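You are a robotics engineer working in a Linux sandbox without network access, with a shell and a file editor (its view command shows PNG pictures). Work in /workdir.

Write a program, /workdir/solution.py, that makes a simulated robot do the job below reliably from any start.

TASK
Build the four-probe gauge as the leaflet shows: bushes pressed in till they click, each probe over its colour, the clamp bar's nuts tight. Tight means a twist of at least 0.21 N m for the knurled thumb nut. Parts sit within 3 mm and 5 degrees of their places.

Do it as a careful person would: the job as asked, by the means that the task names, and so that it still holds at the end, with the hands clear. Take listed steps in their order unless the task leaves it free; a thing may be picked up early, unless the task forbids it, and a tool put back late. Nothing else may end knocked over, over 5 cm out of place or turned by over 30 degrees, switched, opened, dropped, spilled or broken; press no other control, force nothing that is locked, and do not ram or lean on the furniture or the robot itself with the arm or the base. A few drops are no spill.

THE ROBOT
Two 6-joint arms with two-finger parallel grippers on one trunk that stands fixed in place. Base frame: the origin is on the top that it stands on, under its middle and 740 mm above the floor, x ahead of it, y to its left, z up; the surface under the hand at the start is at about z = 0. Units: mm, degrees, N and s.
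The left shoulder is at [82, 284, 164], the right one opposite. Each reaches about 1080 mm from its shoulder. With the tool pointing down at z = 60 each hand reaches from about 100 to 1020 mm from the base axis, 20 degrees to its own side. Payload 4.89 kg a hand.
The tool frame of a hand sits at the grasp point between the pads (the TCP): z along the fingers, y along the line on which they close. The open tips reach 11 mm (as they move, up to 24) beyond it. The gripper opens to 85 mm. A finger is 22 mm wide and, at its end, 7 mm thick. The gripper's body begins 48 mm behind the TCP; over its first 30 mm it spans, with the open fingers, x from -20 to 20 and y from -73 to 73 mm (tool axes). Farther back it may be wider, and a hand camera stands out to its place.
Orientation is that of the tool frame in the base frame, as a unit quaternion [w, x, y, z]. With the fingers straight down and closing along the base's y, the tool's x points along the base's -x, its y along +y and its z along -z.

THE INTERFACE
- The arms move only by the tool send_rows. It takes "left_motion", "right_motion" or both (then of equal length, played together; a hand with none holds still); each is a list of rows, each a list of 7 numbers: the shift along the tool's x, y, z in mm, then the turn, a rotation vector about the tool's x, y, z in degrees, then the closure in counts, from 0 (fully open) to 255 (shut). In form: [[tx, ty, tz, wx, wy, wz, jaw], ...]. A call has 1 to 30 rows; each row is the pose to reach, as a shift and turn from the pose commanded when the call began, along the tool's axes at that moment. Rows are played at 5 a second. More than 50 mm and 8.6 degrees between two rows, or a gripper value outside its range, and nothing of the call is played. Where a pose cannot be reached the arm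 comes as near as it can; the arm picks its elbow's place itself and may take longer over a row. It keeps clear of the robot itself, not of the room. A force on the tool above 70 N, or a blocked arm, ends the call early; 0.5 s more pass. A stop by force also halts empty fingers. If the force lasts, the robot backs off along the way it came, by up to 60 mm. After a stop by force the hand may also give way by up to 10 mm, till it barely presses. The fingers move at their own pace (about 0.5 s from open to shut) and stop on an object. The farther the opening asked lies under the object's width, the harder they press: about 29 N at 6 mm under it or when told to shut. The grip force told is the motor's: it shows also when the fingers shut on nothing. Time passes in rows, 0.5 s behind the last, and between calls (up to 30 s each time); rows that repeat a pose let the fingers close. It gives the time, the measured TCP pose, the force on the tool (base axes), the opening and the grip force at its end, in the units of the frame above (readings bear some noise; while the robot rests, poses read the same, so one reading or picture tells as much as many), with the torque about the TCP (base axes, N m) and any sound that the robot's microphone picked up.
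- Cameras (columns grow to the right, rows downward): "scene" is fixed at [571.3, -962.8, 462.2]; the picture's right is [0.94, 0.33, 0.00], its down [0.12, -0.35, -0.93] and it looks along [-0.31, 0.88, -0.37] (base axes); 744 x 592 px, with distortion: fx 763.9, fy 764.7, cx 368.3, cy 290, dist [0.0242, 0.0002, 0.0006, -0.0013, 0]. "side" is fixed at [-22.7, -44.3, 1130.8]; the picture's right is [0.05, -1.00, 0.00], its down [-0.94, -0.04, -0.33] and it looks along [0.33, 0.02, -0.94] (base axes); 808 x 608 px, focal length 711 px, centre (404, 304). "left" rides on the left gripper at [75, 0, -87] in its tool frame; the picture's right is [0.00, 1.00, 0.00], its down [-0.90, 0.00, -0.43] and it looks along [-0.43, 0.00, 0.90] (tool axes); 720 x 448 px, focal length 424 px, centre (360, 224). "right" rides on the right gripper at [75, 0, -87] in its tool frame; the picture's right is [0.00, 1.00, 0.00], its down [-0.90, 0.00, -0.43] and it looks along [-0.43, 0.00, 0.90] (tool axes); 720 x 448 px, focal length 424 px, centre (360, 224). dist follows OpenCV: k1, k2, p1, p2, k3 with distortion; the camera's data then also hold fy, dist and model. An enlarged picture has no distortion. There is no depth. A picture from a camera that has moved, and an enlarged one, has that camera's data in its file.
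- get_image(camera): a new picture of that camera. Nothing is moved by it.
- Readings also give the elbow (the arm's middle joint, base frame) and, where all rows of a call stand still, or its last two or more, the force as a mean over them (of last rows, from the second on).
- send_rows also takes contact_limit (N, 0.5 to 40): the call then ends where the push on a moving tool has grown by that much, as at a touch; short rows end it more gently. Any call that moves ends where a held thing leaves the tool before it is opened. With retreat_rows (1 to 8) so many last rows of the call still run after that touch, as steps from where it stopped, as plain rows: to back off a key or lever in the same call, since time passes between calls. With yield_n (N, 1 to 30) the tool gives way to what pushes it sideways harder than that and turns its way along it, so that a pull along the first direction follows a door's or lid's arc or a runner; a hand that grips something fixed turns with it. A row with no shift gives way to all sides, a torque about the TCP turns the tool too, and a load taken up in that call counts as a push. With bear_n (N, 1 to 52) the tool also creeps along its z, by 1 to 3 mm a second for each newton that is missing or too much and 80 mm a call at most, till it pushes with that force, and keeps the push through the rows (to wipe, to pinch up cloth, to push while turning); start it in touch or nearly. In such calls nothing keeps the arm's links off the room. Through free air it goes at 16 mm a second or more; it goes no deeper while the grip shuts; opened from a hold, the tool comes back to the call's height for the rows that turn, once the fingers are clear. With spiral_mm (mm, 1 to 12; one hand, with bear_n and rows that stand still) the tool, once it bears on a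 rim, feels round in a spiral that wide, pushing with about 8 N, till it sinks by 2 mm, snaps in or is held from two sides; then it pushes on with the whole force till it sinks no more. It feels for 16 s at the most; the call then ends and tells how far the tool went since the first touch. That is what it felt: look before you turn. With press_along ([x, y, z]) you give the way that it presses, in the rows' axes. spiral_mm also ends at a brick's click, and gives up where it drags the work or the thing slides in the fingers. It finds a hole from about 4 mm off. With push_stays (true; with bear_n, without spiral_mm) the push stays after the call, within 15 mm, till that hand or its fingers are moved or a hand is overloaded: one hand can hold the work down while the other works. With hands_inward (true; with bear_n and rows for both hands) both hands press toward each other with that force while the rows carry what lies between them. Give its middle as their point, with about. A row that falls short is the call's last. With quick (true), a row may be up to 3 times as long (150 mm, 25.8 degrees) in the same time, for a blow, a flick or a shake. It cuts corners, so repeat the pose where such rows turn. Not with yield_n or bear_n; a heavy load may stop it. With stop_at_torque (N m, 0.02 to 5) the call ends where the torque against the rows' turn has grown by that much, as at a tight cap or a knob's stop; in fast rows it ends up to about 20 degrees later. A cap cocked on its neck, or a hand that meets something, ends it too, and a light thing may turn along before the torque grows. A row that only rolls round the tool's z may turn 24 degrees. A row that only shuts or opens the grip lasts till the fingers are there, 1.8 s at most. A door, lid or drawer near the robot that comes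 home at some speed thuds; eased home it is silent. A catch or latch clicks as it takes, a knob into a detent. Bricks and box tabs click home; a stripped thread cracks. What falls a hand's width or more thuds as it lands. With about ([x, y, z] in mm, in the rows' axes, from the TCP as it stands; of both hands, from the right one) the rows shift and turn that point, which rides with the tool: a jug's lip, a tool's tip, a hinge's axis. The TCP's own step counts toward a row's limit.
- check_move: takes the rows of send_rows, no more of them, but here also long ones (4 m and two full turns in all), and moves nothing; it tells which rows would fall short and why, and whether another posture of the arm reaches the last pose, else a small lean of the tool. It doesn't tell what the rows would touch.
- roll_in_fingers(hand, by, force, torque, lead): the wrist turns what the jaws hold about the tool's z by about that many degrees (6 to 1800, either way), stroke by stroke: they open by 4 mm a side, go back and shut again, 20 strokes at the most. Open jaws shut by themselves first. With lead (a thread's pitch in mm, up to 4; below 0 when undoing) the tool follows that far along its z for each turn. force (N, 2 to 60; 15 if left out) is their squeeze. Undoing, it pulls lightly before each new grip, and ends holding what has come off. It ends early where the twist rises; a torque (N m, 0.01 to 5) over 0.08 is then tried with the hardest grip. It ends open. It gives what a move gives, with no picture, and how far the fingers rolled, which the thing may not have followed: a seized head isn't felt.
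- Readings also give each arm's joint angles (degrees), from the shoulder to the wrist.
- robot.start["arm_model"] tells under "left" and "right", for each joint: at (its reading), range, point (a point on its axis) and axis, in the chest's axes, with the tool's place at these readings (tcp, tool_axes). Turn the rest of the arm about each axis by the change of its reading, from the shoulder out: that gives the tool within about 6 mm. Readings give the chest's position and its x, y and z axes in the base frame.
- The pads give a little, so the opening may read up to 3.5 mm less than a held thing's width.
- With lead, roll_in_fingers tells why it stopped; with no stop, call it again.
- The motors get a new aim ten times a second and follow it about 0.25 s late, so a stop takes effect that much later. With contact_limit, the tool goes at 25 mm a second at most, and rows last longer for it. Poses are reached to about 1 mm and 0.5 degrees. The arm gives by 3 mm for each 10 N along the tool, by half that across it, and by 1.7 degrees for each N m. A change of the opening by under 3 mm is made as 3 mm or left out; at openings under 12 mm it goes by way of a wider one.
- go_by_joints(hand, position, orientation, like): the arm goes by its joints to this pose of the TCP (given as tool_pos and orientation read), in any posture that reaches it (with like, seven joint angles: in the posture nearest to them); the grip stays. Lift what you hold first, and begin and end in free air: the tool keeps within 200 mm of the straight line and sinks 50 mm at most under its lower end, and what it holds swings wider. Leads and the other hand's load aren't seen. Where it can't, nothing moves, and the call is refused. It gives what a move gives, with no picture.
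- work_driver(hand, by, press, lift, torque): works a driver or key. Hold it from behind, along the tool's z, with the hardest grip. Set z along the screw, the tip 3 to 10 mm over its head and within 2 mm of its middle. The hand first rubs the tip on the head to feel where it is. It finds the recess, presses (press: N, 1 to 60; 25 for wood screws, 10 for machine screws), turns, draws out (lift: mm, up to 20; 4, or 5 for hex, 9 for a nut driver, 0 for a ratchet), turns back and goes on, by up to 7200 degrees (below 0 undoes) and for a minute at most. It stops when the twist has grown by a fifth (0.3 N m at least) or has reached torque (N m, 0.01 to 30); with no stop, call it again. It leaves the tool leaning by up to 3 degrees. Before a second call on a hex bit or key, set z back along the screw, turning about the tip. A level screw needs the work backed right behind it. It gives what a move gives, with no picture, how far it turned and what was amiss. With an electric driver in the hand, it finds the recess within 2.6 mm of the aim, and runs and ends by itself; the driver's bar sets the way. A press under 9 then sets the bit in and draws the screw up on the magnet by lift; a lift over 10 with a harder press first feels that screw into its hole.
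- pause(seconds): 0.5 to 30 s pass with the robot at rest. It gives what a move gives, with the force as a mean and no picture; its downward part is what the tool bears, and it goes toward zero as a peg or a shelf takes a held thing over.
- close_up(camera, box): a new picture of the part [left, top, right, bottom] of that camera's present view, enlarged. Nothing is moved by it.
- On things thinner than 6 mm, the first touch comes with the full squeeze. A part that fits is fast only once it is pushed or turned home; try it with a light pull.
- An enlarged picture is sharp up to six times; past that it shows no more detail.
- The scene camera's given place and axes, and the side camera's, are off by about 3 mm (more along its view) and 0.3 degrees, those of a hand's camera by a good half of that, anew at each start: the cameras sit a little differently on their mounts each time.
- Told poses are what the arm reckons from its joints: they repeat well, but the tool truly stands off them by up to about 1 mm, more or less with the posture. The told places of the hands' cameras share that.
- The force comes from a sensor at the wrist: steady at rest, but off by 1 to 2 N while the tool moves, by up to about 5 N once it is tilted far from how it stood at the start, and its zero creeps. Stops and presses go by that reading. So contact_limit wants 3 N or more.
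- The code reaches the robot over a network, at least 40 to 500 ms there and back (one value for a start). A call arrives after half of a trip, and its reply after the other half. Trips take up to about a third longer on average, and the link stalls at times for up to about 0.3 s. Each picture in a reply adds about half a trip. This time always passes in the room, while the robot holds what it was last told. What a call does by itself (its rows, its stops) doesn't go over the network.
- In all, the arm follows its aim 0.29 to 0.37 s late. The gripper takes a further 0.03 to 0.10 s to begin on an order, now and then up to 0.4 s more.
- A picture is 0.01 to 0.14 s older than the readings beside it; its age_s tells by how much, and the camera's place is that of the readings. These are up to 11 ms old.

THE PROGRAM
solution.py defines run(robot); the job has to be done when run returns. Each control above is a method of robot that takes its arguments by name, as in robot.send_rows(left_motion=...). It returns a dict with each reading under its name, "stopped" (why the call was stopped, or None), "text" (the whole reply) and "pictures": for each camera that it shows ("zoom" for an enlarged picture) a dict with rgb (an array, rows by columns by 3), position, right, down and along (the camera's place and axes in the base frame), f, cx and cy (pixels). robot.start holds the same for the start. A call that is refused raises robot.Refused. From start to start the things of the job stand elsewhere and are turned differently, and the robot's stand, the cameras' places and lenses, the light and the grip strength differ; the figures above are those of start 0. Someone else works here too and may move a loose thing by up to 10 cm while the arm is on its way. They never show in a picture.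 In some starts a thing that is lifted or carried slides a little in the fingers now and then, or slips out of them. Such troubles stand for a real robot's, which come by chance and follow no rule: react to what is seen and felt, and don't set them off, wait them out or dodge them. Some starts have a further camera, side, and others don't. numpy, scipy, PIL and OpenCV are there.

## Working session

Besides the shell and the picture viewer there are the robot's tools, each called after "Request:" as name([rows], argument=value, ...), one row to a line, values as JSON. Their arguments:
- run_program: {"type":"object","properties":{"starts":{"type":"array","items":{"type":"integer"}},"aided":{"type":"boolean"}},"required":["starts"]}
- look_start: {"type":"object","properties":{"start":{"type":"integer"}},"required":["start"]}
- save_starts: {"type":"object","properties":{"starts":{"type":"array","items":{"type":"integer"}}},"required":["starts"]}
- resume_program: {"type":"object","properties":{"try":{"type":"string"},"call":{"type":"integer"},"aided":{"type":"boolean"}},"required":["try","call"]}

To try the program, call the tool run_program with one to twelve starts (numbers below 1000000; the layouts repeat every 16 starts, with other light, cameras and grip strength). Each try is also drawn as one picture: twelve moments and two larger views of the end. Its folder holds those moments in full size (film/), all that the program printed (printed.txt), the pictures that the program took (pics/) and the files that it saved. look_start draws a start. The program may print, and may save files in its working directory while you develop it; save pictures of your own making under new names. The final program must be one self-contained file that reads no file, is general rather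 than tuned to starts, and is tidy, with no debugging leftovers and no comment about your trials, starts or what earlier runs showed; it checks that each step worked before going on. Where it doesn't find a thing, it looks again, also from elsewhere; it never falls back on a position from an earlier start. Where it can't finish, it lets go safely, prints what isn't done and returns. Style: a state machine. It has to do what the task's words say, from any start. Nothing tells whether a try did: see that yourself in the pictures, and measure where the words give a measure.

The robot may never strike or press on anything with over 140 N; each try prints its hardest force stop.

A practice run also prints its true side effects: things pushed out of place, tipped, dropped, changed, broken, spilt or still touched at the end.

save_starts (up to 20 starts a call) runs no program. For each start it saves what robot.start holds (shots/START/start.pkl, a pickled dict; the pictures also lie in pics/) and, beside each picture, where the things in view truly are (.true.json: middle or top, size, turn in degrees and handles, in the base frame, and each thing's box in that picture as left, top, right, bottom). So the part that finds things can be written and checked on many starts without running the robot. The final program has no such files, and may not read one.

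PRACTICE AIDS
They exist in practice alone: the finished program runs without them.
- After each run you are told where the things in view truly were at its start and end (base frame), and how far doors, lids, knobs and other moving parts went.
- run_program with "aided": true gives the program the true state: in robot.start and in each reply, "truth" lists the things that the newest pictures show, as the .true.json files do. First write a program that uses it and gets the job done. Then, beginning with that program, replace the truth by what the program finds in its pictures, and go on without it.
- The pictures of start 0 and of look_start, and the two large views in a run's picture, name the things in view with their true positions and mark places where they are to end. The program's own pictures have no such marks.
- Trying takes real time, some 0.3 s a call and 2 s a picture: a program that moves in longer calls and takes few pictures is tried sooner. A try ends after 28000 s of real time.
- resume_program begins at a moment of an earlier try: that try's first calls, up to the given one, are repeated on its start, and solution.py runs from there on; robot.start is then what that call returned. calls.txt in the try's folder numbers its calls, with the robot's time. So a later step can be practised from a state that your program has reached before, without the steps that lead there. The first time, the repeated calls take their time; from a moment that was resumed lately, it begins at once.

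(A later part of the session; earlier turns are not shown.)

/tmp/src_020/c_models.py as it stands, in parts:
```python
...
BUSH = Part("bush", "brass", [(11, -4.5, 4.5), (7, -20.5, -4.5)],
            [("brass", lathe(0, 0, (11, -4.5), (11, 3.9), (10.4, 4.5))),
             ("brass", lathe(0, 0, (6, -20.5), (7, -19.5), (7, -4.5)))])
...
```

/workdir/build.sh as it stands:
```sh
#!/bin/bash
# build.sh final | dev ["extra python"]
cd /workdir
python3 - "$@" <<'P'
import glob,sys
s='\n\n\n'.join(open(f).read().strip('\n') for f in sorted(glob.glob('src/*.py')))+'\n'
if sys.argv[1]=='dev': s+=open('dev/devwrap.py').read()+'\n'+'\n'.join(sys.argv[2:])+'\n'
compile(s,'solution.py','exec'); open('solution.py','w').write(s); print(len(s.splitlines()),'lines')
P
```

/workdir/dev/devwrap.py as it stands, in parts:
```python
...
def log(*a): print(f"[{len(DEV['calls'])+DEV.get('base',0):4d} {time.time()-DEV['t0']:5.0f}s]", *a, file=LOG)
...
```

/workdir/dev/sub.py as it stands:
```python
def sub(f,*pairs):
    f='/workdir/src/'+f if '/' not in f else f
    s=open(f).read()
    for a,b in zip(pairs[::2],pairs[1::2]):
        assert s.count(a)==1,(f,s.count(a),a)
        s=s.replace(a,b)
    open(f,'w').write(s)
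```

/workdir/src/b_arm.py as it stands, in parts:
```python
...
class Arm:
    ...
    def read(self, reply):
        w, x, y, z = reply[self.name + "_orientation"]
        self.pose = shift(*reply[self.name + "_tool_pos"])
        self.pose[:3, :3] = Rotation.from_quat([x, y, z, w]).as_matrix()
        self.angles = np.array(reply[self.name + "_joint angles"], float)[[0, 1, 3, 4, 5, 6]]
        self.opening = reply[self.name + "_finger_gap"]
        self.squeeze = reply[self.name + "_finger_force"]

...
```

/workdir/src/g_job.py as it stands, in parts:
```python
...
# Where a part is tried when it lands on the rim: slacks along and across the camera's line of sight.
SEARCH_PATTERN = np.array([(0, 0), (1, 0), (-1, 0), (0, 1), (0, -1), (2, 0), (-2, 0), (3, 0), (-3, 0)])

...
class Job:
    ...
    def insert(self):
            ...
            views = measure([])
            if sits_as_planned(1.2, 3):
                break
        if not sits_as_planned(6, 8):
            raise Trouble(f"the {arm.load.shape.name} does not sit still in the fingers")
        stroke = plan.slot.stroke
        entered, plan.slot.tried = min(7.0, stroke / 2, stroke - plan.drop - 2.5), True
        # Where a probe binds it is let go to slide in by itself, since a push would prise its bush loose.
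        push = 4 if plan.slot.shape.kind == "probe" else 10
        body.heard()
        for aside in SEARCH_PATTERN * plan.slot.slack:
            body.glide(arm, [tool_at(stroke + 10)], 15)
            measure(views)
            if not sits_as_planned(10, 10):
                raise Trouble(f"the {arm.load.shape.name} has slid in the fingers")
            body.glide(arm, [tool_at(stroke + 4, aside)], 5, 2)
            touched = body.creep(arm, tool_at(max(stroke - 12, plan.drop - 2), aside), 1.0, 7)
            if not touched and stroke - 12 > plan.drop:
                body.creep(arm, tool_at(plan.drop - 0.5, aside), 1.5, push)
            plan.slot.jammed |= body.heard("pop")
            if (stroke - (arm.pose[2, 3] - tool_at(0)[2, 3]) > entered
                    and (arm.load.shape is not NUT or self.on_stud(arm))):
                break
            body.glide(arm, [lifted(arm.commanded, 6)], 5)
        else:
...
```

```bash
cd /workdir && sed -n 40,135p runs/025_start100/log.txt | cut -c1-330; cat dev/rep.py; cat dev/devwrap.py
```

```text
[  62   263s] STATE lay_out bush at -60 mm
[  67   281s]     send_rows left {'contact_limit': 5} [460.6, 263.6, 23.6] F [-0.6, 1.3, 3.3] gap 21.5 40.1  
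[  70   288s] STATE examine bush at -60 mm
[  76   300s]       part 0.89 bush [458.4 262.5  11.9] tilt 75 (err [-0.1  0.4 -0.2] true tilt 75)
[  76   300s] STATE pick bush at -60 mm
[  76   301s]       grasp 0.6s left cost 2.2 direct True w 22.0 open 35.0 tilt 60 lean 15 camside True at [-5.    0.   17.89] tcp [452.68 250.86  25.18]
[  79   306s]       fit pick q 0.83 moved [ 0.6 -0.3 -0.1] 0.2deg bush [459.  262.2  11.8] tilt 75 (err [ 0.4  0.1 -0.3] true tilt 75)
[  81   310s]     send_rows left {'contact_limit': 6} [453.1, 250.6, 24.9] F [0.5, 0.3, -1.9] gap 35.2 0.0  
[  83   315s]     send_rows left {'contact_limit': 25} [453.2, 250.3, 64.7] F [2.3, -0.4, -1.1] gap 21.2 39.8  
[  83   315s] STATE insert bush at -60 mm
[  86   326s]       fit refit q 0.65 moved [-0.7  0.6  0. ] 0.2deg frame [214.3 -84.3   0. ] tilt 0 (err [ 0.3 -0.3  0. ] true tilt 0)
[  87   327s]       load [-5.55  0.23 17.45] axis [-0.27 -0.   -0.96] lean 15.7 [0.8] bush [ 269.4 -112.2  179.3] tilt 1 (err [ 0.3 -0.1  0.3] true tilt 1)
[  89   331s]       fit refit q 0.62 moved [ 0.2 -0.   0.1] 0.0deg frame [214.5 -84.3   0.1] tilt 0 (err [ 0.5 -0.3  0.1] true tilt 0)
[  90   333s]       load [-5.51  0.23 17.4 ] axis [-0.27 -0.   -0.96] lean 15.9 [0.81] bush [ 268.8 -111.2  102.7] tilt 0 (err [ 0.8 -0.2 -0.3] true tilt 0)
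[  92   337s]     send_rows left {'contact_limit': 7} [264.0, -101.6, 105.4] F [-0.3, -0.1, -0.7] gap 21.2 39.6 STOP stopped in row 11 (left hand): the force on the tool changed by as much as was asked; the commanded pose now lies on the row's line, as far along as t 
[  95   342s]       fit refit q 0.64 moved [-0.   0.1  0.2] 0.0deg frame [214.4 -84.2   0.2] tilt 0 (err [ 0.4 -0.2  0.2] true tilt 0)
[  96   343s]       load [-5.5   0.23 17.4 ] axis [-0.27 -0.   -0.96] lean 15.9 [0.83] bush [ 268.4 -110.7  103.3] tilt 0 (err [0.4 0.3 0.3] true tilt 0)
[  98   351s]     send_rows left {'contact_limit': 7} [264.6, -102.6, 106.8] F [-0.8, 0.2, 0.6] gap 21.2 38.8 STOP stopped in row 10 (left hand): the force on the tool changed by as much as was asked; the commanded pose now lies on the row's line, as far along as t 
[ 101   357s]       fit refit q 0.64 moved [-0.1  0.   0.2] 0.0deg frame [214.3 -84.1   0.2] tilt 0 (err [ 0.3 -0.1  0.2] true tilt 0)
[ 102   358s]       load [-5.49  0.23 17.38] axis [-0.28 -0.   -0.96] lean 16.0 [0.81] bush [ 268.8 -110.4  102.7] tilt 0 (err [-0.3  0.6  0.7] true tilt 1)
[ 104   364s]     send_rows left {'contact_limit': 7} [264.1, -100.4, 108.3] F [-0.5, 0.0, 0.5] gap 21.2 39.5 STOP stopped in row 8 (left hand): the force on the tool changed by as much as was asked; the commanded pose now lies on the row's line, as far along as th 
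[ 107   370s]       fit refit q 0.63 moved [ 0.1 -0.   0.2] 0.0deg frame [214.4 -84.1   0.2] tilt 0 (err [ 0.4 -0.1  0.2] true tilt 0)
[ 108   371s]       load [-4.22  0.23 17.67] axis [-0.28 -0.   -0.96] lean 16.6 [0.81] bush [ 267.7 -109.5  102. ] tilt 1 (err [ 0.7 -0.4 -0. ] true tilt 0)
[ 110   378s]     send_rows left {'contact_limit': 7} [265.5, -102.5, 106.7] F [-1.5, -0.6, 0.8] gap 21.2 39.4 STOP stopped in row 10 (left hand): the force on the tool changed by as much as was asked; the commanded pose now lies on the row's line, as far along as t 
[ 113   385s]       fit refit q 0.62 moved [0.  0.  0.2] 0.0deg frame [214.4 -84.1   0.2] tilt 0 (err [ 0.4 -0.1  0.2] true tilt 0)
[ 114   386s]       load [-4.24  0.23 17.69] axis [-0.28 -0.   -0.96] lean 16.4 [0.81] bush [ 268.8 -110.4  102.9] tilt 0 (err [ 0.9 -0.4 -0.1] true tilt 0)
[ 116   393s]     send_rows left {'contact_limit': 7} [263.7, -103.1, 106.9] F [2.9, 0.6, 1.2] gap 21.2 39.6 STOP stopped in row 10 (left hand): the force on the tool changed by as much as was asked; the commanded pose now lies on the row's line, as far along as t 
[ 119   399s]       fit refit q 0.62 moved [ 0.  -0.1  0.2] 0.0deg frame [214.5 -84.2   0.2] tilt 0 (err [ 0.5 -0.2  0.2] true tilt 0)
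[ 120   400s]       load [-4.26  0.23 17.71] axis [-0.28 -0.   -0.96] lean 16.4 [0.77] bush [ 267.9 -110.4  102.5] tilt 0 (err [ 0.9 -0.4 -0.5] true tilt 0)
[ 122   406s]     send_rows left {'contact_limit': 7} [265.6, -105.0, 108.2] F [-0.6, 0.2, 0.5] gap 21.2 39.6 STOP stopped in row 9 (left hand): the force on the tool changed by as much as was asked; the commanded pose now lies on the row's line, as far along as th 
[ 125   412s]       fit refit q 0.63 moved [-0.2  0.   0.2] 0.0deg frame [214.3 -84.1   0.2] tilt 0 (err [ 0.3 -0.1  0.2] true tilt 0)
[ 126   413s]       load [-4.26  0.23 17.7 ] axis [-0.28 -0.   -0.96] lean 16.4 [0.8] bush [ 268.1 -111.   102.6] tilt 0 (err [ 0.1 -0.  -0.4] true tilt 0)
[ 128   420s]     send_rows left {'contact_limit': 7} [263.6, -99.8, 108.1] F [-0.5, -0.9, 1.1] gap 21.2 39.3 STOP stopped in row 9 (left hand): the force on the tool changed by as much as was asked; the commanded pose now lies on the row's line, as far along as th 
[ 131   426s]       fit refit q 0.63 moved [ 0.1 -0.1  0.2] 0.0deg frame [214.4 -84.2   0.2] tilt 0 (err [ 0.4 -0.2  0.2] true tilt 0)
[ 132   428s]       load [-4.26  0.23 17.69] axis [-0.28 -0.   -0.96] lean 16.6 [0.75] bush [ 268.1 -110.3  102.2] tilt 0 (err [ 0.1 -0.3  0.2] true tilt 0)
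[ 134   433s]     send_rows left {'contact_limit': 7} [266.2, -106.3, 107.9] F [-0.2, -0.3, 0.9] gap 21.2 40.0 STOP stopped in row 9 (left hand): the force on the tool changed by as much as was asked; the commanded pose now lies on the row's line, as far along as th 
[ 137   439s]       fit refit q 0.62 moved [ 0.1 -0.1  0.3] 0.0deg frame [214.5 -84.3   0.3] tilt 0 (err [ 0.5 -0.3  0.3] true tilt 0)
[ 138   440s]       load [-4.29  0.24 17.72] axis [-0.29 -0.   -0.96] lean 16.7 [0.77] bush [ 268.3 -111.1  103.4] tilt 0 (err [ 0.3 -0.1  0.4] true tilt 0)
[ 140   447s]     send_rows left {'contact_limit': 7} [262.3, -98.7, 108.1] F [-0.1, -0.6, 1.4] gap 21.2 39.9 STOP stopped in row 9 (left hand): the force on the tool changed by as much as was asked; the commanded pose now lies on the row's line, as far along as th 
[ 141   450s] TROUBLE the bush at -60 mm does not go in
[ 141   450s] STATE recover bush at -60 mm
[ 142   456s]     send_rows left {'contact_limit': 25} [262.7, -98.3, 194.3] F [-0.8, 0.0, -0.3] gap 21.2 39.1  
[ 146   468s]       fit refit q 0.64 moved [ 0.4 -0.2  0. ] 0.0deg frame [215.  -84.5   0. ] tilt 0 (err [ 1.  -0.5  0. ] true tilt 0)
[ 146   468s] STATE lay_out bush at -60 mm
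[ 149   483s]     send_rows left {'contact_limit': 5} [333.2, 0.4, 36.8] F [0.1, 1.2, 0.8] gap 21.2 39.7  
[ 152   489s] STATE examine bush at -60 mm
[ 159   510s]       part 0.88 bush [325.5  -4.5  19.9] tilt 0 (err [-0.5 -0.5 -1.1] true tilt 0)
[ 159   510s]       part 0.87 bush [325.5  -4.5  19.9] tilt 0 (err [-0.5 -0.5 -1.1] true tilt 0)
[ 159   510s] STATE pick bush at -60 mm
[ 159   511s]       grasp 0.5s right cost 0.1 direct True w 22.0 open 35.0 tilt 0 lean 0 camside True at [ 0.   -0.   16.89] tcp [325.53  -4.47  36.77]
[ 162   519s]       fit pick q 0.80 moved [0.5 0.4 0.3] 0.3deg bush [326.   -4.1  20.2] tilt 0 (err [-0.  -0.2 -0.8] true tilt 0)
[ 164   525s]     send_rows right {'contact_limit': 6} [325.8, -3.6, 36.9] F [-0.5, 0.9, 0.0] gap 35.2 0.0  
[ 166   532s]     send_rows right {'contact_limit': 25} [325.5, -3.9, 76.6] F [-0.2, -0.1, -1.0] gap 21.2 31.7  
[ 166   532s] STATE insert bush at -60 mm
[ 169   541s]       fit refit q 0.73 moved [-0.8 -0.1  0.1] 0.1deg frame [214.2 -84.6   0.1] tilt 0 (err [ 0.2 -0.6  0.1] true tilt 0)
[ 170   542s]       load [ 0.25 -0.31 16.44] axis [-0.01  0.   -1.  ] lean 0.4 [0.74] bush [161.1 -57.6 179.7] tilt 0 (err [ 0.1  0.4 -0.3] true tilt 0)
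[ 172   548s]       fit refit q 0.80 moved [0.1 0.1 0.3] 0.1deg frame [214.3 -84.5   0.3] tilt 0 (err [ 0.3 -0.5  0.3] true tilt 0)
[ 173   549s]       load [ 0.24 -0.29 16.42] axis [-0.01  0.   -1.  ] lean 0.8 [0.7] bush [160.8 -57.9 102.7] tilt 0 (err [-0.2  0.1 -0.3] true tilt 0)
[ 175   559s]     send_rows right {'contact_limit': 7} [160.3, -57.9, 97.8] F [-0.2, 0.3, -0.4] gap 21.2 31.7  
[ 178   565s] STATE confirm bush at +60 mm
[ 180   567s]       fit refit q 0.81 moved [0.2 0.4 0.2] 0.1deg frame [214.5 -84.1   0.2] tilt 0 (err [ 0.5 -0.1  0.2] true tilt 0)
[ 180   567s]       fit depth_in q 0.81 moved [-0.4  0.3  0.4] 0.4deg bush [160.3 -57.4  77.1] tilt 0 (err [ 0.2  0.6 -0.9] true tilt 0)
[ 180   567s] STATE press bush at +60 mm
[ 183   579s]     send_rows right {'contact_limit': 34.0} [161.0, -57.3, 105.2] F [0.1, 1.1, 1.4] gap 0.0 33.5 STOP stopped in row 21 (right hand): the force on the tool changed by as much as was asked; the commanded pose now lies on the row's line, as far along as  HEARD snap
[ 185   583s] STATE choose bush at +60 mm
[ 185   583s] STATE examine bush at -60 mm
[ 192   608s]       fit refit q 0.72 moved [ 0.2 -0.7 -0.1] 0.2deg bush board [268.1 179.   -0.1] tilt 0 (err [ 0.1  0.  -0.1] true tilt 0)
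[ 192   608s]       part 0.81 bush [267.2 211.   28.1] tilt 0 (err [ 0.2 -0.  -0.9] true tilt 0)
[ 192   608s]       part 0.80 bush [267.2 211.   28. ] tilt 0 (err [ 0.2 -0.  -1. ] true tilt 0)
[ 192   609s]       part 0.69 blue probe [313.3 203.1  72.7] tilt 0 (err [ 0.4  0.2 -0.3] true tilt 0)
[ 192   609s]       part 0.66 blue probe [313.2 202.8  72.5] tilt 0 (err [ 0.2 -0.1 -0.5] true tilt 0)
[ 192   609s]       part 0.65 blue probe [313.2 202.8  72.5] tilt 0 (err [ 0.3  0.1 -0.5] true tilt 0)
[ 192   609s]       part 0.81 bush [267.2 211.   28.1] tilt 0 (err [ 0.2 -0.  -0.9] true tilt 0)
[ 192   609s]       part 0.79 bush [267.2 211.   28. ] tilt 0 (err [ 0.2 -0.  -1. ] true tilt 0)
[ 192   609s] STATE pick bush at -60 mm
[ 192   610s]       grasp 0.8s left cost 0.4 direct True w 22.0 open 35.0 tilt 10 lean 10 camside True at [ 5.   -0.   16.89] tcp [265.24 210.51  45.57]
[ 196   628s]       fit pick q 0.70 moved [-0.  -0.3  0.3] 0.7deg bush [267.2 210.7  28.4] tilt 1 (err [ 0.3 -0.3 -0.6] true tilt 0)
[ 198   634s]     send_rows left {'contact_limit': 6} [265.1, 210.3, 45.9] F [-0.7, -0.1, 1.0] gap 35.2 0.0  
[ 200   642s]     send_rows left {'contact_limit': 25} [265.0, 210.9, 85.0] F [-0.4, -0.1, -0.3] gap 22.0 40.5  
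[ 200   642s] STATE insert bush at -60 mm
[ 203   651s]       fit refit q 0.84 moved [ 0.2 -0.8  0.1] 0.0deg frame [214.6 -84.9   0.1] tilt 0 (err [ 0.6 -0.9  0.1] true tilt 0)
[ 204   652s]       load [ 5.27  0.25 16.37] axis [-0.18 -0.   -0.98] lean 10.2 [0.76] bush [232.6 -93.9 177.8] tilt 0 (err [-0.5 -0.9 -0.2] true tilt 1)
[ 206   658s]       fit refit q 0.84 moved [0.  0.1 0.2] 0.0deg frame [214.7 -84.8   0.2] tilt 0 (err [ 0.7 -0.8  0.2] true tilt 0)
[ 207   659s]       load [ 5.29  0.24 16.38] axis [-0.18 -0.   -0.98] lean 10.4 [0.75] bush [232.8 -93.8 102.3] tilt 0 (err [-0.1 -0.8 -0.7] true tilt 0)
[ 209   666s]     send_rows left {'contact_limit': 7} [230.6, -93.9, 107.6] F [0.7, 0.4, -0.3] gap 21.2 38.2 STOP stopped in row 11 (left hand): the force on the tool changed by as much as was asked; the commanded pose now lies on the row's line, as far along as t 
[ 212   672s]       fit refit q 0.84 moved [ 0.  -0.1  0.2] 0.0deg frame [214.7 -84.9   0.2] tilt 0 (err [ 0.7 -0.9  0.2] true tilt 0)
[ 213   673s]       load [ 5.29  0.24 16.39] axis [-0.18 -0.   -0.98] lean 10.4 [0.78] bush [232.6 -93.9 102.5] tilt 0 (err [-0.4 -0.9 -0.5] true tilt 1)
[ 215   683s]     send_rows left {'contact_limit': 7} [229.6, -93.7, 98.0] F [1.0, 1.5, 1.1] gap 21.2 38.9 STOP stopped in row 17 (left hand): the force on the tool changed by as much as was asked; the commanded pose now lies on the row's line, as far along as t 
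[ 218   688s] STATE confirm bush at -20 mm
[ 220   691s]       fit refit q 0.73 moved [0.3 0.2 0.1] 0.0deg frame [215.  -84.7   0.1] tilt 0 (err [ 1.  -0.7  0.1] true tilt 0)
[ 220   691s]       fit depth_in q 0.86 moved [-0.3 -0.2  0.8] 0.4deg bush [232.6 -93.8  77.4] tilt 0 (err [ 0.6 -0.7 -0.6] true tilt 0)
[ 220   691s] STATE press bush at -20 mm
[ 223   705s]     send_rows left {'contact_limit': 34.0} [233.3, -93.4, 105.3] F [0.4, -0.4, 1.8] gap 0.0 32.4 STOP stopped in row 22 (left hand): the force on the tool changed by as much as was asked; the commanded pose now lies on the row's line, as far along as t HEARD snap
[ 225   710s] STATE choose bush at -20 mm
[ 225   710s] STATE examine bush at -60 mm
[ 231   726s]       fit refit q 0.73 moved [ 0.1  0.1 -0.1] 0.0deg bush board [268.2 179.1  -0.1] tilt 0 (err [ 0.2  0.1 -0.1] true tilt 0)
"""offline access to recorded runs: job,R=snap(run,prefix)"""
import glob,sys,os,time,pickle
_cwd=os.getcwd(); os.makedirs('/tmp/rep',exist_ok=True)
for f in sorted(glob.glob('/workdir/src/*.py')): exec(compile(open(f).read(),f,'exec'))
exec(compile(open('/workdir/dev/devwrap.py').read().replace("open('log.txt', 'w', buffering=1)","sys.stdout"),'devwrap','exec'))
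DEV['replay']=True
_lib=open('/workdir/dev/lib.py').read(); exec('def draw'+_lib.split('def draw')[1])
def grid(ims,cols,scale=1):
    ims=[cv2.resize(i,None,fx=scale,fy=scale,interpolation=cv2.INTER_AREA) for i in ims]
    H=max(i.shape[0] for i in ims);W=max(i.shape[1] for i in ims); M=np.zeros((-(-len(ims)//cols)*H,cols*W,3),np.uint8)
    for k,i in enumerate(ims): M[k//cols*H:k//cols*H+i.shape[0],k%cols*W:k%cols*W+i.shape[1]]=i
    return M
def calls(run):
    out=[]; f=open(f'/workdir/runs/{run}/calls.pkl','rb')
    try:
        while 1: out.append(pickle.load(f))
    except EOFError: return out
class Diverged(Exception): pass
class Replay(Rec):
    class Refused(Exception): pass
    def __init__(s,run,n):
        s.start=pickle.load(open(f'/workdir/runs/{run}/start.pkl','rb')); s.calls=calls(run); s.n=n
        first=int(os.path.basename(sorted(glob.glob(f'/workdir/runs/{run}/state_*'))[0])[6:10]); s.n-=first
        for c in s.calls[:s.n]:
            if c[2].get('truth') and c[2]['pictures']: DEV['truth']=c[2]['truth']
    def __getattr__(s,name):
        def f(**kw):
            if s.n>=len(s.calls) or s.calls[s.n][0]!=name: raise Diverged(name)
            r=dict(s.calls[s.n][2]); s.n+=1
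            r['pictures']={c:dict(p,rgb=cv2.imdecode(p['rgb'],1)) for c,p in r['pictures'].items()}
            if r.get('truth') and r['pictures']: DEV['truth']=r['truth']
            return r
        return f
def snap(run,prefix):
    f=sorted(glob.glob(f'/workdir/runs/{run}/state_*{prefix}*'))[0]
    R=Replay(run,int(os.path.basename(f)[6:10])); return load_job(f,R),R
def recorded_views(job,R,until):
    """the views that were taken between the snapshot and call number `until` (count from the snapshot)"""
    views=[]
    for name,kw,r in R.calls[R.n:R.n+until]:
        if name in('get_image','close_up'):
            arm=next(a for a in job.body.arms if a.name==kw['camera']); o=job.body.other(arm); p=list(r['pictures'].values())[0]
            c=arm.pose@arm.mount
            views.append(View(dict(p,rgb=cv2.imdecode(p['rgb'],1)),arm,[s.moved(arm.pose) for s in hand_blinds(arm.opening)]+arm.solids(arm.angles)[:3]+o.solids(o.angles)+TRUNK,(c[2,3]-20)/max(-c[2,2],.6)))
            if r.get('truth'): DEV['truth']=r['truth']
        else:
            for a in job.body.arms: a.read(r)
    return views


# ================= development wrapper =================
import pickle, time, os, sys
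np.set_printoptions(precision=2, suppress=True, linewidth=200)
DEV = dict(calls=[], t0=time.time(), states=0, truth=[], fits=0)
LOG = open('log.txt', 'w', buffering=1)
def log(*a): print(f"[{len(DEV['calls'])+DEV.get('base',0):4d} {time.time()-DEV['t0']:5.0f}s]", *a, file=LOG)
def _named():
    d = {n: globals()[n] for n in ('BUSH', 'NUT', 'BAR', 'FRAME', 'BUSH_BOARD', 'BAR_BOARD', 'LEAFLET')}
    d.update({'P' + c: p for c, p in PROBES.items()})
    d.update({n: globals()[n] for n in ('Job', 'Body', 'Bench', 'Planner', 'Arm', 'Slot', 'Thing', 'View', 'Solid', 'State')})
    return d
class _P(pickle.Pickler):
    def persistent_id(self, o):
        if isinstance(o, Rec): return 'robot'
        if isinstance(o, (Shape, type)):
            for n, v in _named().items():
                if v is o: return n
class _U(pickle.Unpickler):
    def persistent_load(self, n): return self.robot if n == 'robot' else _named()[n]
def _vget(self):
    d = dict(self.__dict__); d['maps'] = {}; d['rgb'] = d['rgb'].astype(np.float16); return d
def _vset(self, d): self.__dict__.update(d); self.rgb = self.rgb.astype(np.float32)
View.__getstate__, View.__setstate__ = _vget, _vset
Solid.colour = None
def load_job(f, robot):
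    u = _U(open(f, 'rb')); u.robot = robot; job = u.load(); old = job.bench.slots
    if old:
        for a, b in zip(old, slots_for([s.shape.colour for s in old[4:8]])):
            keep = {k: getattr(a, k) for k in ('filled', 'done', 'setbacks', 'sunk', 'tried', 'jammed') if hasattr(a, k)}
            a.__dict__.update(b.__dict__); a.__dict__.update(keep)
    for k, v in vars(Job(robot)).items(): job.__dict__.setdefault(k, v)
    return job
class Rec:
    def __init__(self, robot): self.r, self.start, self.Refused = robot, robot.start, robot.Refused
    def __getattr__(self, name):
        def f(**kw):
            r = getattr(self.r, name)(**kw)
            keep = {k: v for k, v in r.items() if k != 'pictures'}
            keep['pictures'] = {c: dict(p, rgb=cv2.imencode('.png', np.ascontiguousarray(p['rgb']))[1]) for c, p in (r.get('pictures') or {}).items()}
            DEV['calls'].append(name)
            with open('calls.pkl', 'ab') as o: pickle.dump((name, kw, keep), o)
            if r.get('truth') and r.get('pictures'): DEV['truth'] = r['truth']
            if name not in ('get_image', 'close_up'):
                h = kw.get('hand') or ('left' if 'left_motion' in kw else 'right')
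                o = {k: v for k, v in kw.items() if not k.endswith('motion')}
                if o or r['stopped'] or r.get('heard') or VERBOSE:
                    log('   ', name, h, o, r[h + '_tool_pos'], 'F', r[h + '_wrist_force'], 'gap', r[h + '_finger_gap'], r[h + '_finger_force'], 'STOP ' + r['stopped'][:150] if r['stopped'] else '', 'HEARD ' + str(r.get('heard')) if r.get('heard') else '')
                if name == 'roll_in_fingers': log('       rolled', r.get('fingers rolled'), r.get('strokes'))
            for k in r:
                if 'leant' in k and k not in DEV: DEV[k] = 1; log('!!!', k)
            return r
        return f
VERBOSE = False
NAMES = {'bush': 'brass guide bush', 'nut': 'knurled thumb nut', 'clamp bar': 'red clamp bar', 'frame': 'gauge frame', 'bar board': 'clamp bar board'}
def vs_truth(th):
    sh = th.shape; c = carry(th.pose, (sh.skin.min(0) + sh.skin.max(0)) / 2); name = NAMES.get(sh.name, sh.name.replace('probe', 'gauge probe'))
    t = min([t for t in DEV['truth'] if t['name'] == name], key=lambda t: np.linalg.norm(c - t['centre']), default=None)
    s = f"{sh.name} {th.at.round(1)} tilt {angle_between(th.axis, Z):.0f}"
    return s + (f" (err {(c - t['centre']).round(1)} true tilt {t['tilt']})" if t else '')
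def _wrap(owner, name, after):
    f = getattr(owner, name)
    def g(*a, **k):
        t = time.time(); r = f(*a, **k); after(a, r, time.time() - t); return r
    setattr(owner, name, g)
_fit = fit
def fit(thing, views, solids, doubt, *a, **k):
    p = thing.pose; r = _fit(thing, views, solids, doubt, *a, **k)
    DEV['last'] = (thing, r)
    if sys._getframe(1).f_code.co_name in ('refit', 'pick', 'depth_in', 'calibrate'):
        log('      fit', sys._getframe(1).f_code.co_name, f'q {r:.2f} moved', (thing.at - p[:3, 3]).round(1), f'{gap_between(p, thing.pose)[1]:.1f}deg', vs_truth(thing))
    if sys._getframe(2).f_code.co_name in ('fit_load', '<listcomp>'): DEV.setdefault('loadq', []).append(round(float(r), 2))
    return r
_fp = fit_part
def fit_part(*a):
    r = _fp(*a)
    if r[1] and r[0] > 0.25: log(f'      part {r[0]:.2f}', vs_truth(r[1]))
    return r
def _g(a, r, t):
    log(f'      grasp {t:.1f}s', r and f"{r.arm.name} cost {r.cost:.1f} direct {r.direct} w {r.width:.1f} open {r.opening:.1f} tilt {angle_between(r.pose[:3,2],-Z):.0f} lean {angle_between(r.load.axis,-Z):.0f} camside {r.load.axis[0]<0} at {r.load.at} tcp {r.pose[:3,3]}")
_wrap(Planner, 'grasp', _g)
def _m(a, r, t):
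    L = a[1].load; log('      load', L.at, 'axis', L.axis, f'lean {angle_between(L.axis,-Z):.1f}', DEV.pop('loadq', ''), vs_truth(L.moved(a[1].pose)))
_wrap(Job, 'measure_load', _m)
def _state(name):
    f = getattr(Job, name)
    def g(self):
        n = len(DEV['calls']) + DEV.get('base', 0)
        log('STATE', name, self.slot and self.slot.name)
        if name not in ('choose',) and not DEV.get('replay'):
            with open(f'state_{n:04d}_{name}.pkl', 'wb') as o: _P(o).dump(self)
        try: r = f(self)
        except Trouble as e: log('TROUBLE', e); raise
        except Exception:
            import traceback; log('CRASH', traceback.format_exc()); raise
        if name == 'calibrate': log('mounts', [a.mount[:3, 3] for a in self.body.arms], [s.name for s in self.bench.slots[4:8]])
        if STOP and STOP(self, name, r): return None
        return r
    setattr(Job, name, g)
MISHAPS = []   # (kind, fixture or None, x, y, lowest z, yaw, tool pitch): let go there, unbeknown to the job
_insert = Job.insert
def _mishap(self):
    arm = self.holder()
    m = next((m for m in MISHAPS if m[0] == arm.load.shape.kind), None)
    if m:
        MISHAPS.remove(m); _, fx, x, y, z, yaw, pitch = m; body = self.body; solids = self.bench.solids()
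        base = self.bench.fixtures[fx].pose if fx else np.eye(4)
        for k in range(600):
            extra = (0, 180)[k] if k < 2 else body.chance.uniform(0, 360); dx, dy = body.chance.normal(size=2) * k / 4
            pose = base @ shift(x + dx, y + dy, 0) @ turn(Z, yaw + extra) @ FINGERS_DOWN @ turn(Y, pitch)
            pose = shift(*(pose[:3, 3] - carry(pose, arm.load.at)) * (1, 1, 0)) @ pose
            pose = lifted(pose, z - min(carry(pose, arm.load.skin)[:, 2].min(), carry(pose, finger_points(arm.opening))[:, 2].min()))
            if body.access(arm, pose[None], arm.opening + 14, solids, arm.load)[0] > 0 and clearance(solids, carry(pose, arm.load.skin)) > 3 and 170 < pose[0, 3] < 500 and abs(pose[1, 3]) < 430:
                jaw = arm.jaw; body.travel(arm, pose, solids); body.set_jaw(arm, arm.opening + 14); body.rise(arm); body.set_jaw(arm, jaw)
                log('MISHAP', m[0], m[2:], extra, pose[:3, 3]); break
        else: log('MISHAP not reachable', m)
    return _insert(self)
Job.insert = _mishap
for _s in State: _state(_s.name.lower())
STOP = RESUME = None
def run(robot):
    rec = Rec(robot)
    if RESUME: rec.start = pickle.load(open(os.path.dirname(RESUME) + '/start.pkl', 'rb'))
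    pickle.dump({k: v for k, v in rec.start.items()}, open('start.pkl', 'wb'))
    try:
        if RESUME:
            job = load_job(RESUME, rec); n, name = os.path.basename(RESUME)[6:-4].split('_', 1); DEV['base'] = int(n)
            job.run(State[name.upper()])
        else:
            job = Job(rec); job.run()
    except Exception as e:
        import traceback; log('CRASH', traceback.format_exc()); print('CRASH', repr(e)[:200]); raise SystemExit(1)
    print(f"calls {len(DEV['calls'])}, setbacks {job.setbacks}, real {time.time()-DEV['t0']:.0f}s")
```

```bash
cd /workdir && ls runs | tail -60 | tr '\n' ' '; python3 - <<'P'
import glob,re,collections
stats=collections.defaultdict(list)
for f in sorted(glob.glob('runs/02[0-5]*/log.txt'))+sorted(glob.glob('runs/01[5-9]*/log.txt')):
    cur=None
    for l in open(f):
        m=re.search(r'STATE (\w+) (.*)',l)
        if m:
            if cur and cur[1]: stats[cur[0]].append((f.split('/')[1],cur[1]))
            cur=None
            if m.group(1)=='insert':
                n=m.group(2); k='bush' if 'bush' in n else 'probe' if 'probe' in n else 'bar' if 'bar' in n else 'nut'
                cur=(k,[])
        elif cur and "{'contact_limit': 7}" in l:
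            r=re.search(r'stopped in row (\d+)',l); cur[1].append(int(r.group(1)) if r else 0)
for k,v in stats.items():
    print(k,len(v),collections.Counter(len(x[1]) for x in v))
    print('   ',[x for x in v if len(x[1])>1])
    print('   last rows',collections.Counter(x[1][-1] for x in v))
P
```

```text
015_start1 015_start5 015_start6 015_start7 016_start10 016_start11 016_start8 016_start9 017_start11 018_start11 019_start11 020_start0 020_start12 020_start13 020_start14 020_start15 020_start2 020_start3 020_start4 021_start4 022_start0 022_start33 022_start39 022_start4 022_start40 022_start41 022_start42 022_start47 023_start41 024_start100 024_start101 024_start102 024_start103 024_start104 024_start105 024_start106 024_start107 024_start108 024_start109 024_start110 024_start111 025_start100 025_start101 025_start102 025_start104 025_start105 025_start106 025_start109 025_start110 bush 128 Counter({1: 119, 2: 5, 3: 1, 4: 1, 9: 1, 6: 1})
    [('022_start4', [10, 0]), ('022_start41', [11, 10, 0]), ('022_start42', [8, 0]), ('022_start47', [10, 9, 11, 0]), ('022_start47', [9, 0]), ('025_start100', [11, 10, 8, 10, 10, 9, 9, 9, 9]), ('025_start100', [11, 17]), ('016_start10', [8, 0]), ('016_start8', [7, 9, 8, 8, 8, 0])]
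   last rows Counter({0: 126, 9: 1, 17: 1})
probe 124 Counter({1: 124})
    []
   last rows Counter({0: 124})
bar 32 Counter({1: 32})
    []
   last rows Counter({0: 32})
nut 62 Counter({1: 57, 2: 3, 5: 1, 3: 1})
    [('020_start13', [10, 10, 10, 9, 13]), ('015_start1', [10, 12]), ('016_start10', [10, 8, 12]), ('016_start11', [11, 13]), ('016_start9', [12, 13])]
   last rows Counter({13: 38, 12: 13, 0: 11})
```

```bash
cd /workdir && export OMP_NUM_THREADS=1 OPENBLAS_NUM_THREADS=1 && cp -r src /tmp/src_025 && python3 - <<'P'
exec(open('/workdir/dev/sub.py').read())
sub('g_job.py',
"SEARCH_PATTERN = np.array([(0, 0), (1, 0), (-1, 0), (0, 1), (0, -1), (2, 0), (-2, 0), (3, 0), (-3, 0)])",
"SEARCH_PATTERN = np.array([(0, 0), (1, 0), (-1, 0), (0.5, 0.9), (-0.5, -0.9), (-0.5, 0.9), (0.5, -0.9),\n                           (2, 0), (-2, 0), (3, 0), (-3, 0)])",
"""        push = 4 if plan.slot.shape.kind == "probe" else 10
""",
"""        push = 4 if plan.slot.shape.kind == "probe" else 10
        # A bush fits closely, so its chamfer has to draw the hand aside.
        first_push = 14 if plan.slot.shape is BUSH else 7
""",
"aside), 1.0, 7)", "aside), 1.0, first_push)")
P
ls runs/025_start100/state_00[0-9]*; grep -c . runs/025_start100/calls.txt; sed -n 80,86p runs/025_start100/calls.txt | cut -c1-200
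./build.sh dev "RESUME='/workdir/runs/025_start100/state_0083_insert.pkl'" "STOP=lambda job,name,r: name=='press'"
```

```text
runs/025_start100/state_0000_withdraw.pkl
runs/025_start100/state_0002_survey.pkl
runs/025_start100/state_0028_calibrate.pkl
runs/025_start100/state_0048_examine.pkl
runs/025_start100/state_0048_list_parts.pkl
runs/025_start100/state_0054_pick.pkl
runs/025_start100/state_0062_lay_out.pkl
runs/025_start100/state_0070_examine.pkl
runs/025_start100/state_0076_pick.pkl
runs/025_start100/state_0083_insert.pkl
636
80 221.9 s send_rows
81 225.9 s send_rows
82 227.7 s send_rows
83 230.7 s send_rows
84 233.0 s send_rows
85 237.3 s send_rows
86 237.4 s get_image
2218 lines
```

Request:
resume_program(try="025_start100", call=83, aided=true)

```text
start 100: the program ran to its end; ended at 268 s after 19 calls; force stops 0; side effects: none; picture: runs/026_start100/film.png
truly, at the start (base frame, mm): gauge frame middle [214.0, -84.0, 67.0], turned -26.0 degrees; red gauge probe middle [173.0, 200.0, 11.0], turned -27.0 degrees; yellow gauge probe middle [313.0, 251.0, 48.0], turned -90.0 degrees; green gauge probe middle [260.0, 265.0, 15.0], turned -147.0 degrees; blue gauge probe middle [313.0, 203.0, 45.0], turned -90.0 degrees; red clamp bar middle [304.0, -403.0, 37.0], turned -94.0 degrees; brass guide bush middle [201.0, 244.0, 21.0], turned 29.0 degrees; brass guide bush middle [267.0, 211.0, 21.0], turned -171.0 degrees; brass guide bush middle [172.0, 25.0, 13.0], turned 48.0 degrees; brass guide bush middle [260.0, 104.0, 21.0], turned -56.0 degrees; knurled thumb nut middle [170.0, -278.0, 12.0], turned 152.0 degrees; knurled thumb nut middle [347.0, -380.0, 16.0], turned -179.0 degrees; leaflet middle [503.0, -110.0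, 133.0], turned -96.0 degrees; bush board middle [268.0, 179.0, 17.0], turned -90.0 degrees
truly, at the end (base frame, mm): gauge frame middle [214.0, -84.0, 67.0], turned -26.0 degrees; red gauge probe middle [173.0, 200.0, 11.0], turned -27.0 degrees; yellow gauge probe middle [313.0, 251.0, 48.0], turned -90.0 degrees; green gauge probe middle [260.0, 265.0, 15.0], turned -147.0 degrees; blue gauge probe middle [313.0, 203.0, 45.0], turned -90.0 degrees; red clamp bar middle [304.0, -403.0, 37.0], turned -94.0 degrees; brass guide bush middle [201.0, 244.0, 21.0], turned 29.0 degrees; brass guide bush middle [267.0, 211.0, 21.0], turned -171.0 degrees; brass guide bush middle [268.0, -111.0, 69.0], turned 101.0 degrees; brass guide bush middle [260.0, 104.0, 21.0], turned -56.0 degrees; knurled thumb nut middle [170.0, -278.0, 12.0], turned 152.0 degrees; knurled thumb nut middle [347.0, -380.0, 16.0], turned -179.0 degrees; leaflet middle [503.0, -110.0, 133.0], turned -96.0 degrees; white wiping cloth middle [204.0, -773.0, 18.0], its own corners [[245.0, -857.0, 1.0], [168.0, -820.0, 1.0], [157.0, -773.0, 1.0], [240.0, -643.0, 1.0]], 30% lying open; bush board middle [268.0, 179.0, 17.0], turned -90.0 degrees; clamp bar board middle [259.0, -400.0, 10.0], turned -94.0 degrees
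calls 19, setbacks 0, real 229s
```

```bash
cd /workdir && cut -c1-260 runs/026_start100/log.txt
```

```text
[  83   179s] STATE insert bush at -60 mm
[  86   190s]       fit refit q 0.65 moved [-0.3  0.5  0. ] 0.2deg frame [214.6 -84.3   0. ] tilt 0 (err [ 0.6 -0.3  0. ] true tilt 0)
[  87   191s]       load [-5.49  0.23 17.46] axis [-0.27 -0.   -0.96] lean 15.8 [0.82] bush [ 269.3 -112.   179.1] tilt 1 (err [0.3 0.2 0.1] true tilt 1)
[  89   196s]       fit refit q 0.63 moved [-0.   0.1  0.2] 0.0deg frame [214.5 -84.2   0.2] tilt 0 (err [ 0.5 -0.2  0.2] true tilt 0)
[  90   197s]       load [-5.44  0.25 17.39] axis [-0.28 -0.   -0.96] lean 16.0 [0.81] bush [ 268.9 -111.3  103.2] tilt 0 (err [-0.1  0.7  0.2] true tilt 0)
[  92   206s]     send_rows left {'contact_limit': 14} [264.2, -101.6, 98.5] F [-1.2, -0.4, 3.0] gap 21.2 39.8  
[  95   211s] STATE confirm bush at -60 mm
[  97   214s]       fit refit q 0.62 moved [ 0.1 -0.   0.1] 0.1deg frame [214.7 -84.2   0.1] tilt 0 (err [ 0.7 -0.2  0.1] true tilt 0)
[  97   214s]       fit depth_in q 0.84 moved [-0.1 -0.3  0.9] 0.2deg bush [ 268.4 -111.1   77.5] tilt 0 (err [ 0.4 -0.1 -0.5] true tilt 0)
[  97   214s] STATE press bush at -60 mm
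[ 100   224s]     send_rows left {'contact_limit': 34.0} [268.7, -111.0, 105.3] F [0.2, -0.2, 1.0] gap 0.0 31.2 STOP stopped in row 22 (left hand): the force on the tool changed by as much as was asked; the commanded pose now lies on the row's line, as far alo
```

```bash
cd /workdir && ./build.sh final && grep -n "#" solution.py | grep -v "# ----" | cut -c1-170; grep -n "open(\|print(\|import \|truth" solution.py; sed -n 1,30p solution.py; awk 'length>130' solution.py | wc -l
```

```text
2081 lines
24:# Poses and solids
201:# The robot's body
262:    # Each link runs between two joints of the skeleton and is covered by so many spheres.
369:# Models of the things
525:# Seeing
528:# Hue from and to, least and most saturation, once the table is taken for white.
855:        # The line's slope is unsure, so a level one is tried as well.
966:        # Black on black, its collar hardly shows; so its height has to tell which way up it lies.
999:        # A nut's shadow is dark as well, so the spot may lie beside it.
1042:        # A pose must not win by hiding faint edges, as a probe's head can hide its shaft.
1060:# Moving
1063:LEVEL = 158.0  # Hands travel with their lowest point above this height, clear of all the work.
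1159:            # Rows count from a pose that is never told, so its estimate follows the readings.
1264:# Planning looks, grasps and placements
1267:RELEASE = 7.0  # How much wider than a part the fingers open to let it go.
1269:ASKEW = 9.0  # The awkwardness of a pinch that does not meet a part squarely.
1270:# The tilts in which each kind of part may be put down, with their awkwardness.
1351:    # The pads give in the grip, and the tips come forward as the fingers close.
1364:            # A hand is stopped by touch on its way down, so gaps below count less than those beside it.
1510:        # Under the shelf the arms have little room, and at the left edge a part that rolls is lost.
1515:        # A part is laid on its side so that a hand can next come at it aslant from its head's end.
1545:# The job
1550:# Where a part is tried when it lands on the rim: slacks along and across the camera's line of sight.
1958:        # Where a probe binds it is let go to slide in by itself, since a push would prise its bush loose.
1960:        # A bush fits closely, so its chamfer has to draw the hand aside.
7:import enum
8:import functools
9:import itertools
10:from types import SimpleNamespace
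12:import cv2
13:import numpy as np
14:from scipy.spatial.transform import Rotation
1638:                print(f"{state.name.lower()}: {trouble}")
2072:        print("not done: " + ", ".join(undone) if undone else "the gauge is built")
"""Builds the four-probe gauge: four bushes, four probes, the clamp bar and its two nuts.

Everything is found in the pictures of the hand cameras by fitting models of the things to them.
Grasps and paths are checked against those models. The job itself is the state machine `Job`.
Lengths are in mm, angles in degrees, forces in N; a pose is a 4 x 4 matrix in the base frame.
"""
import enum
import functools
import itertools
from types import SimpleNamespace

import cv2
import numpy as np
from scipy.spatial.transform import Rotation

X, Y, Z = np.eye(3)


class Trouble(Exception):
    """A step did not work out; the state machine decides how to go on."""


# --------------------------------------------------------------------------------------------
# Poses and solids
# --------------------------------------------------------------------------------------------

def unit(v):
    v = np.asarray(v, float)
    return v / np.maximum(np.linalg.norm(v, axis=-1, keepdims=True), 1e-9)

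0
```

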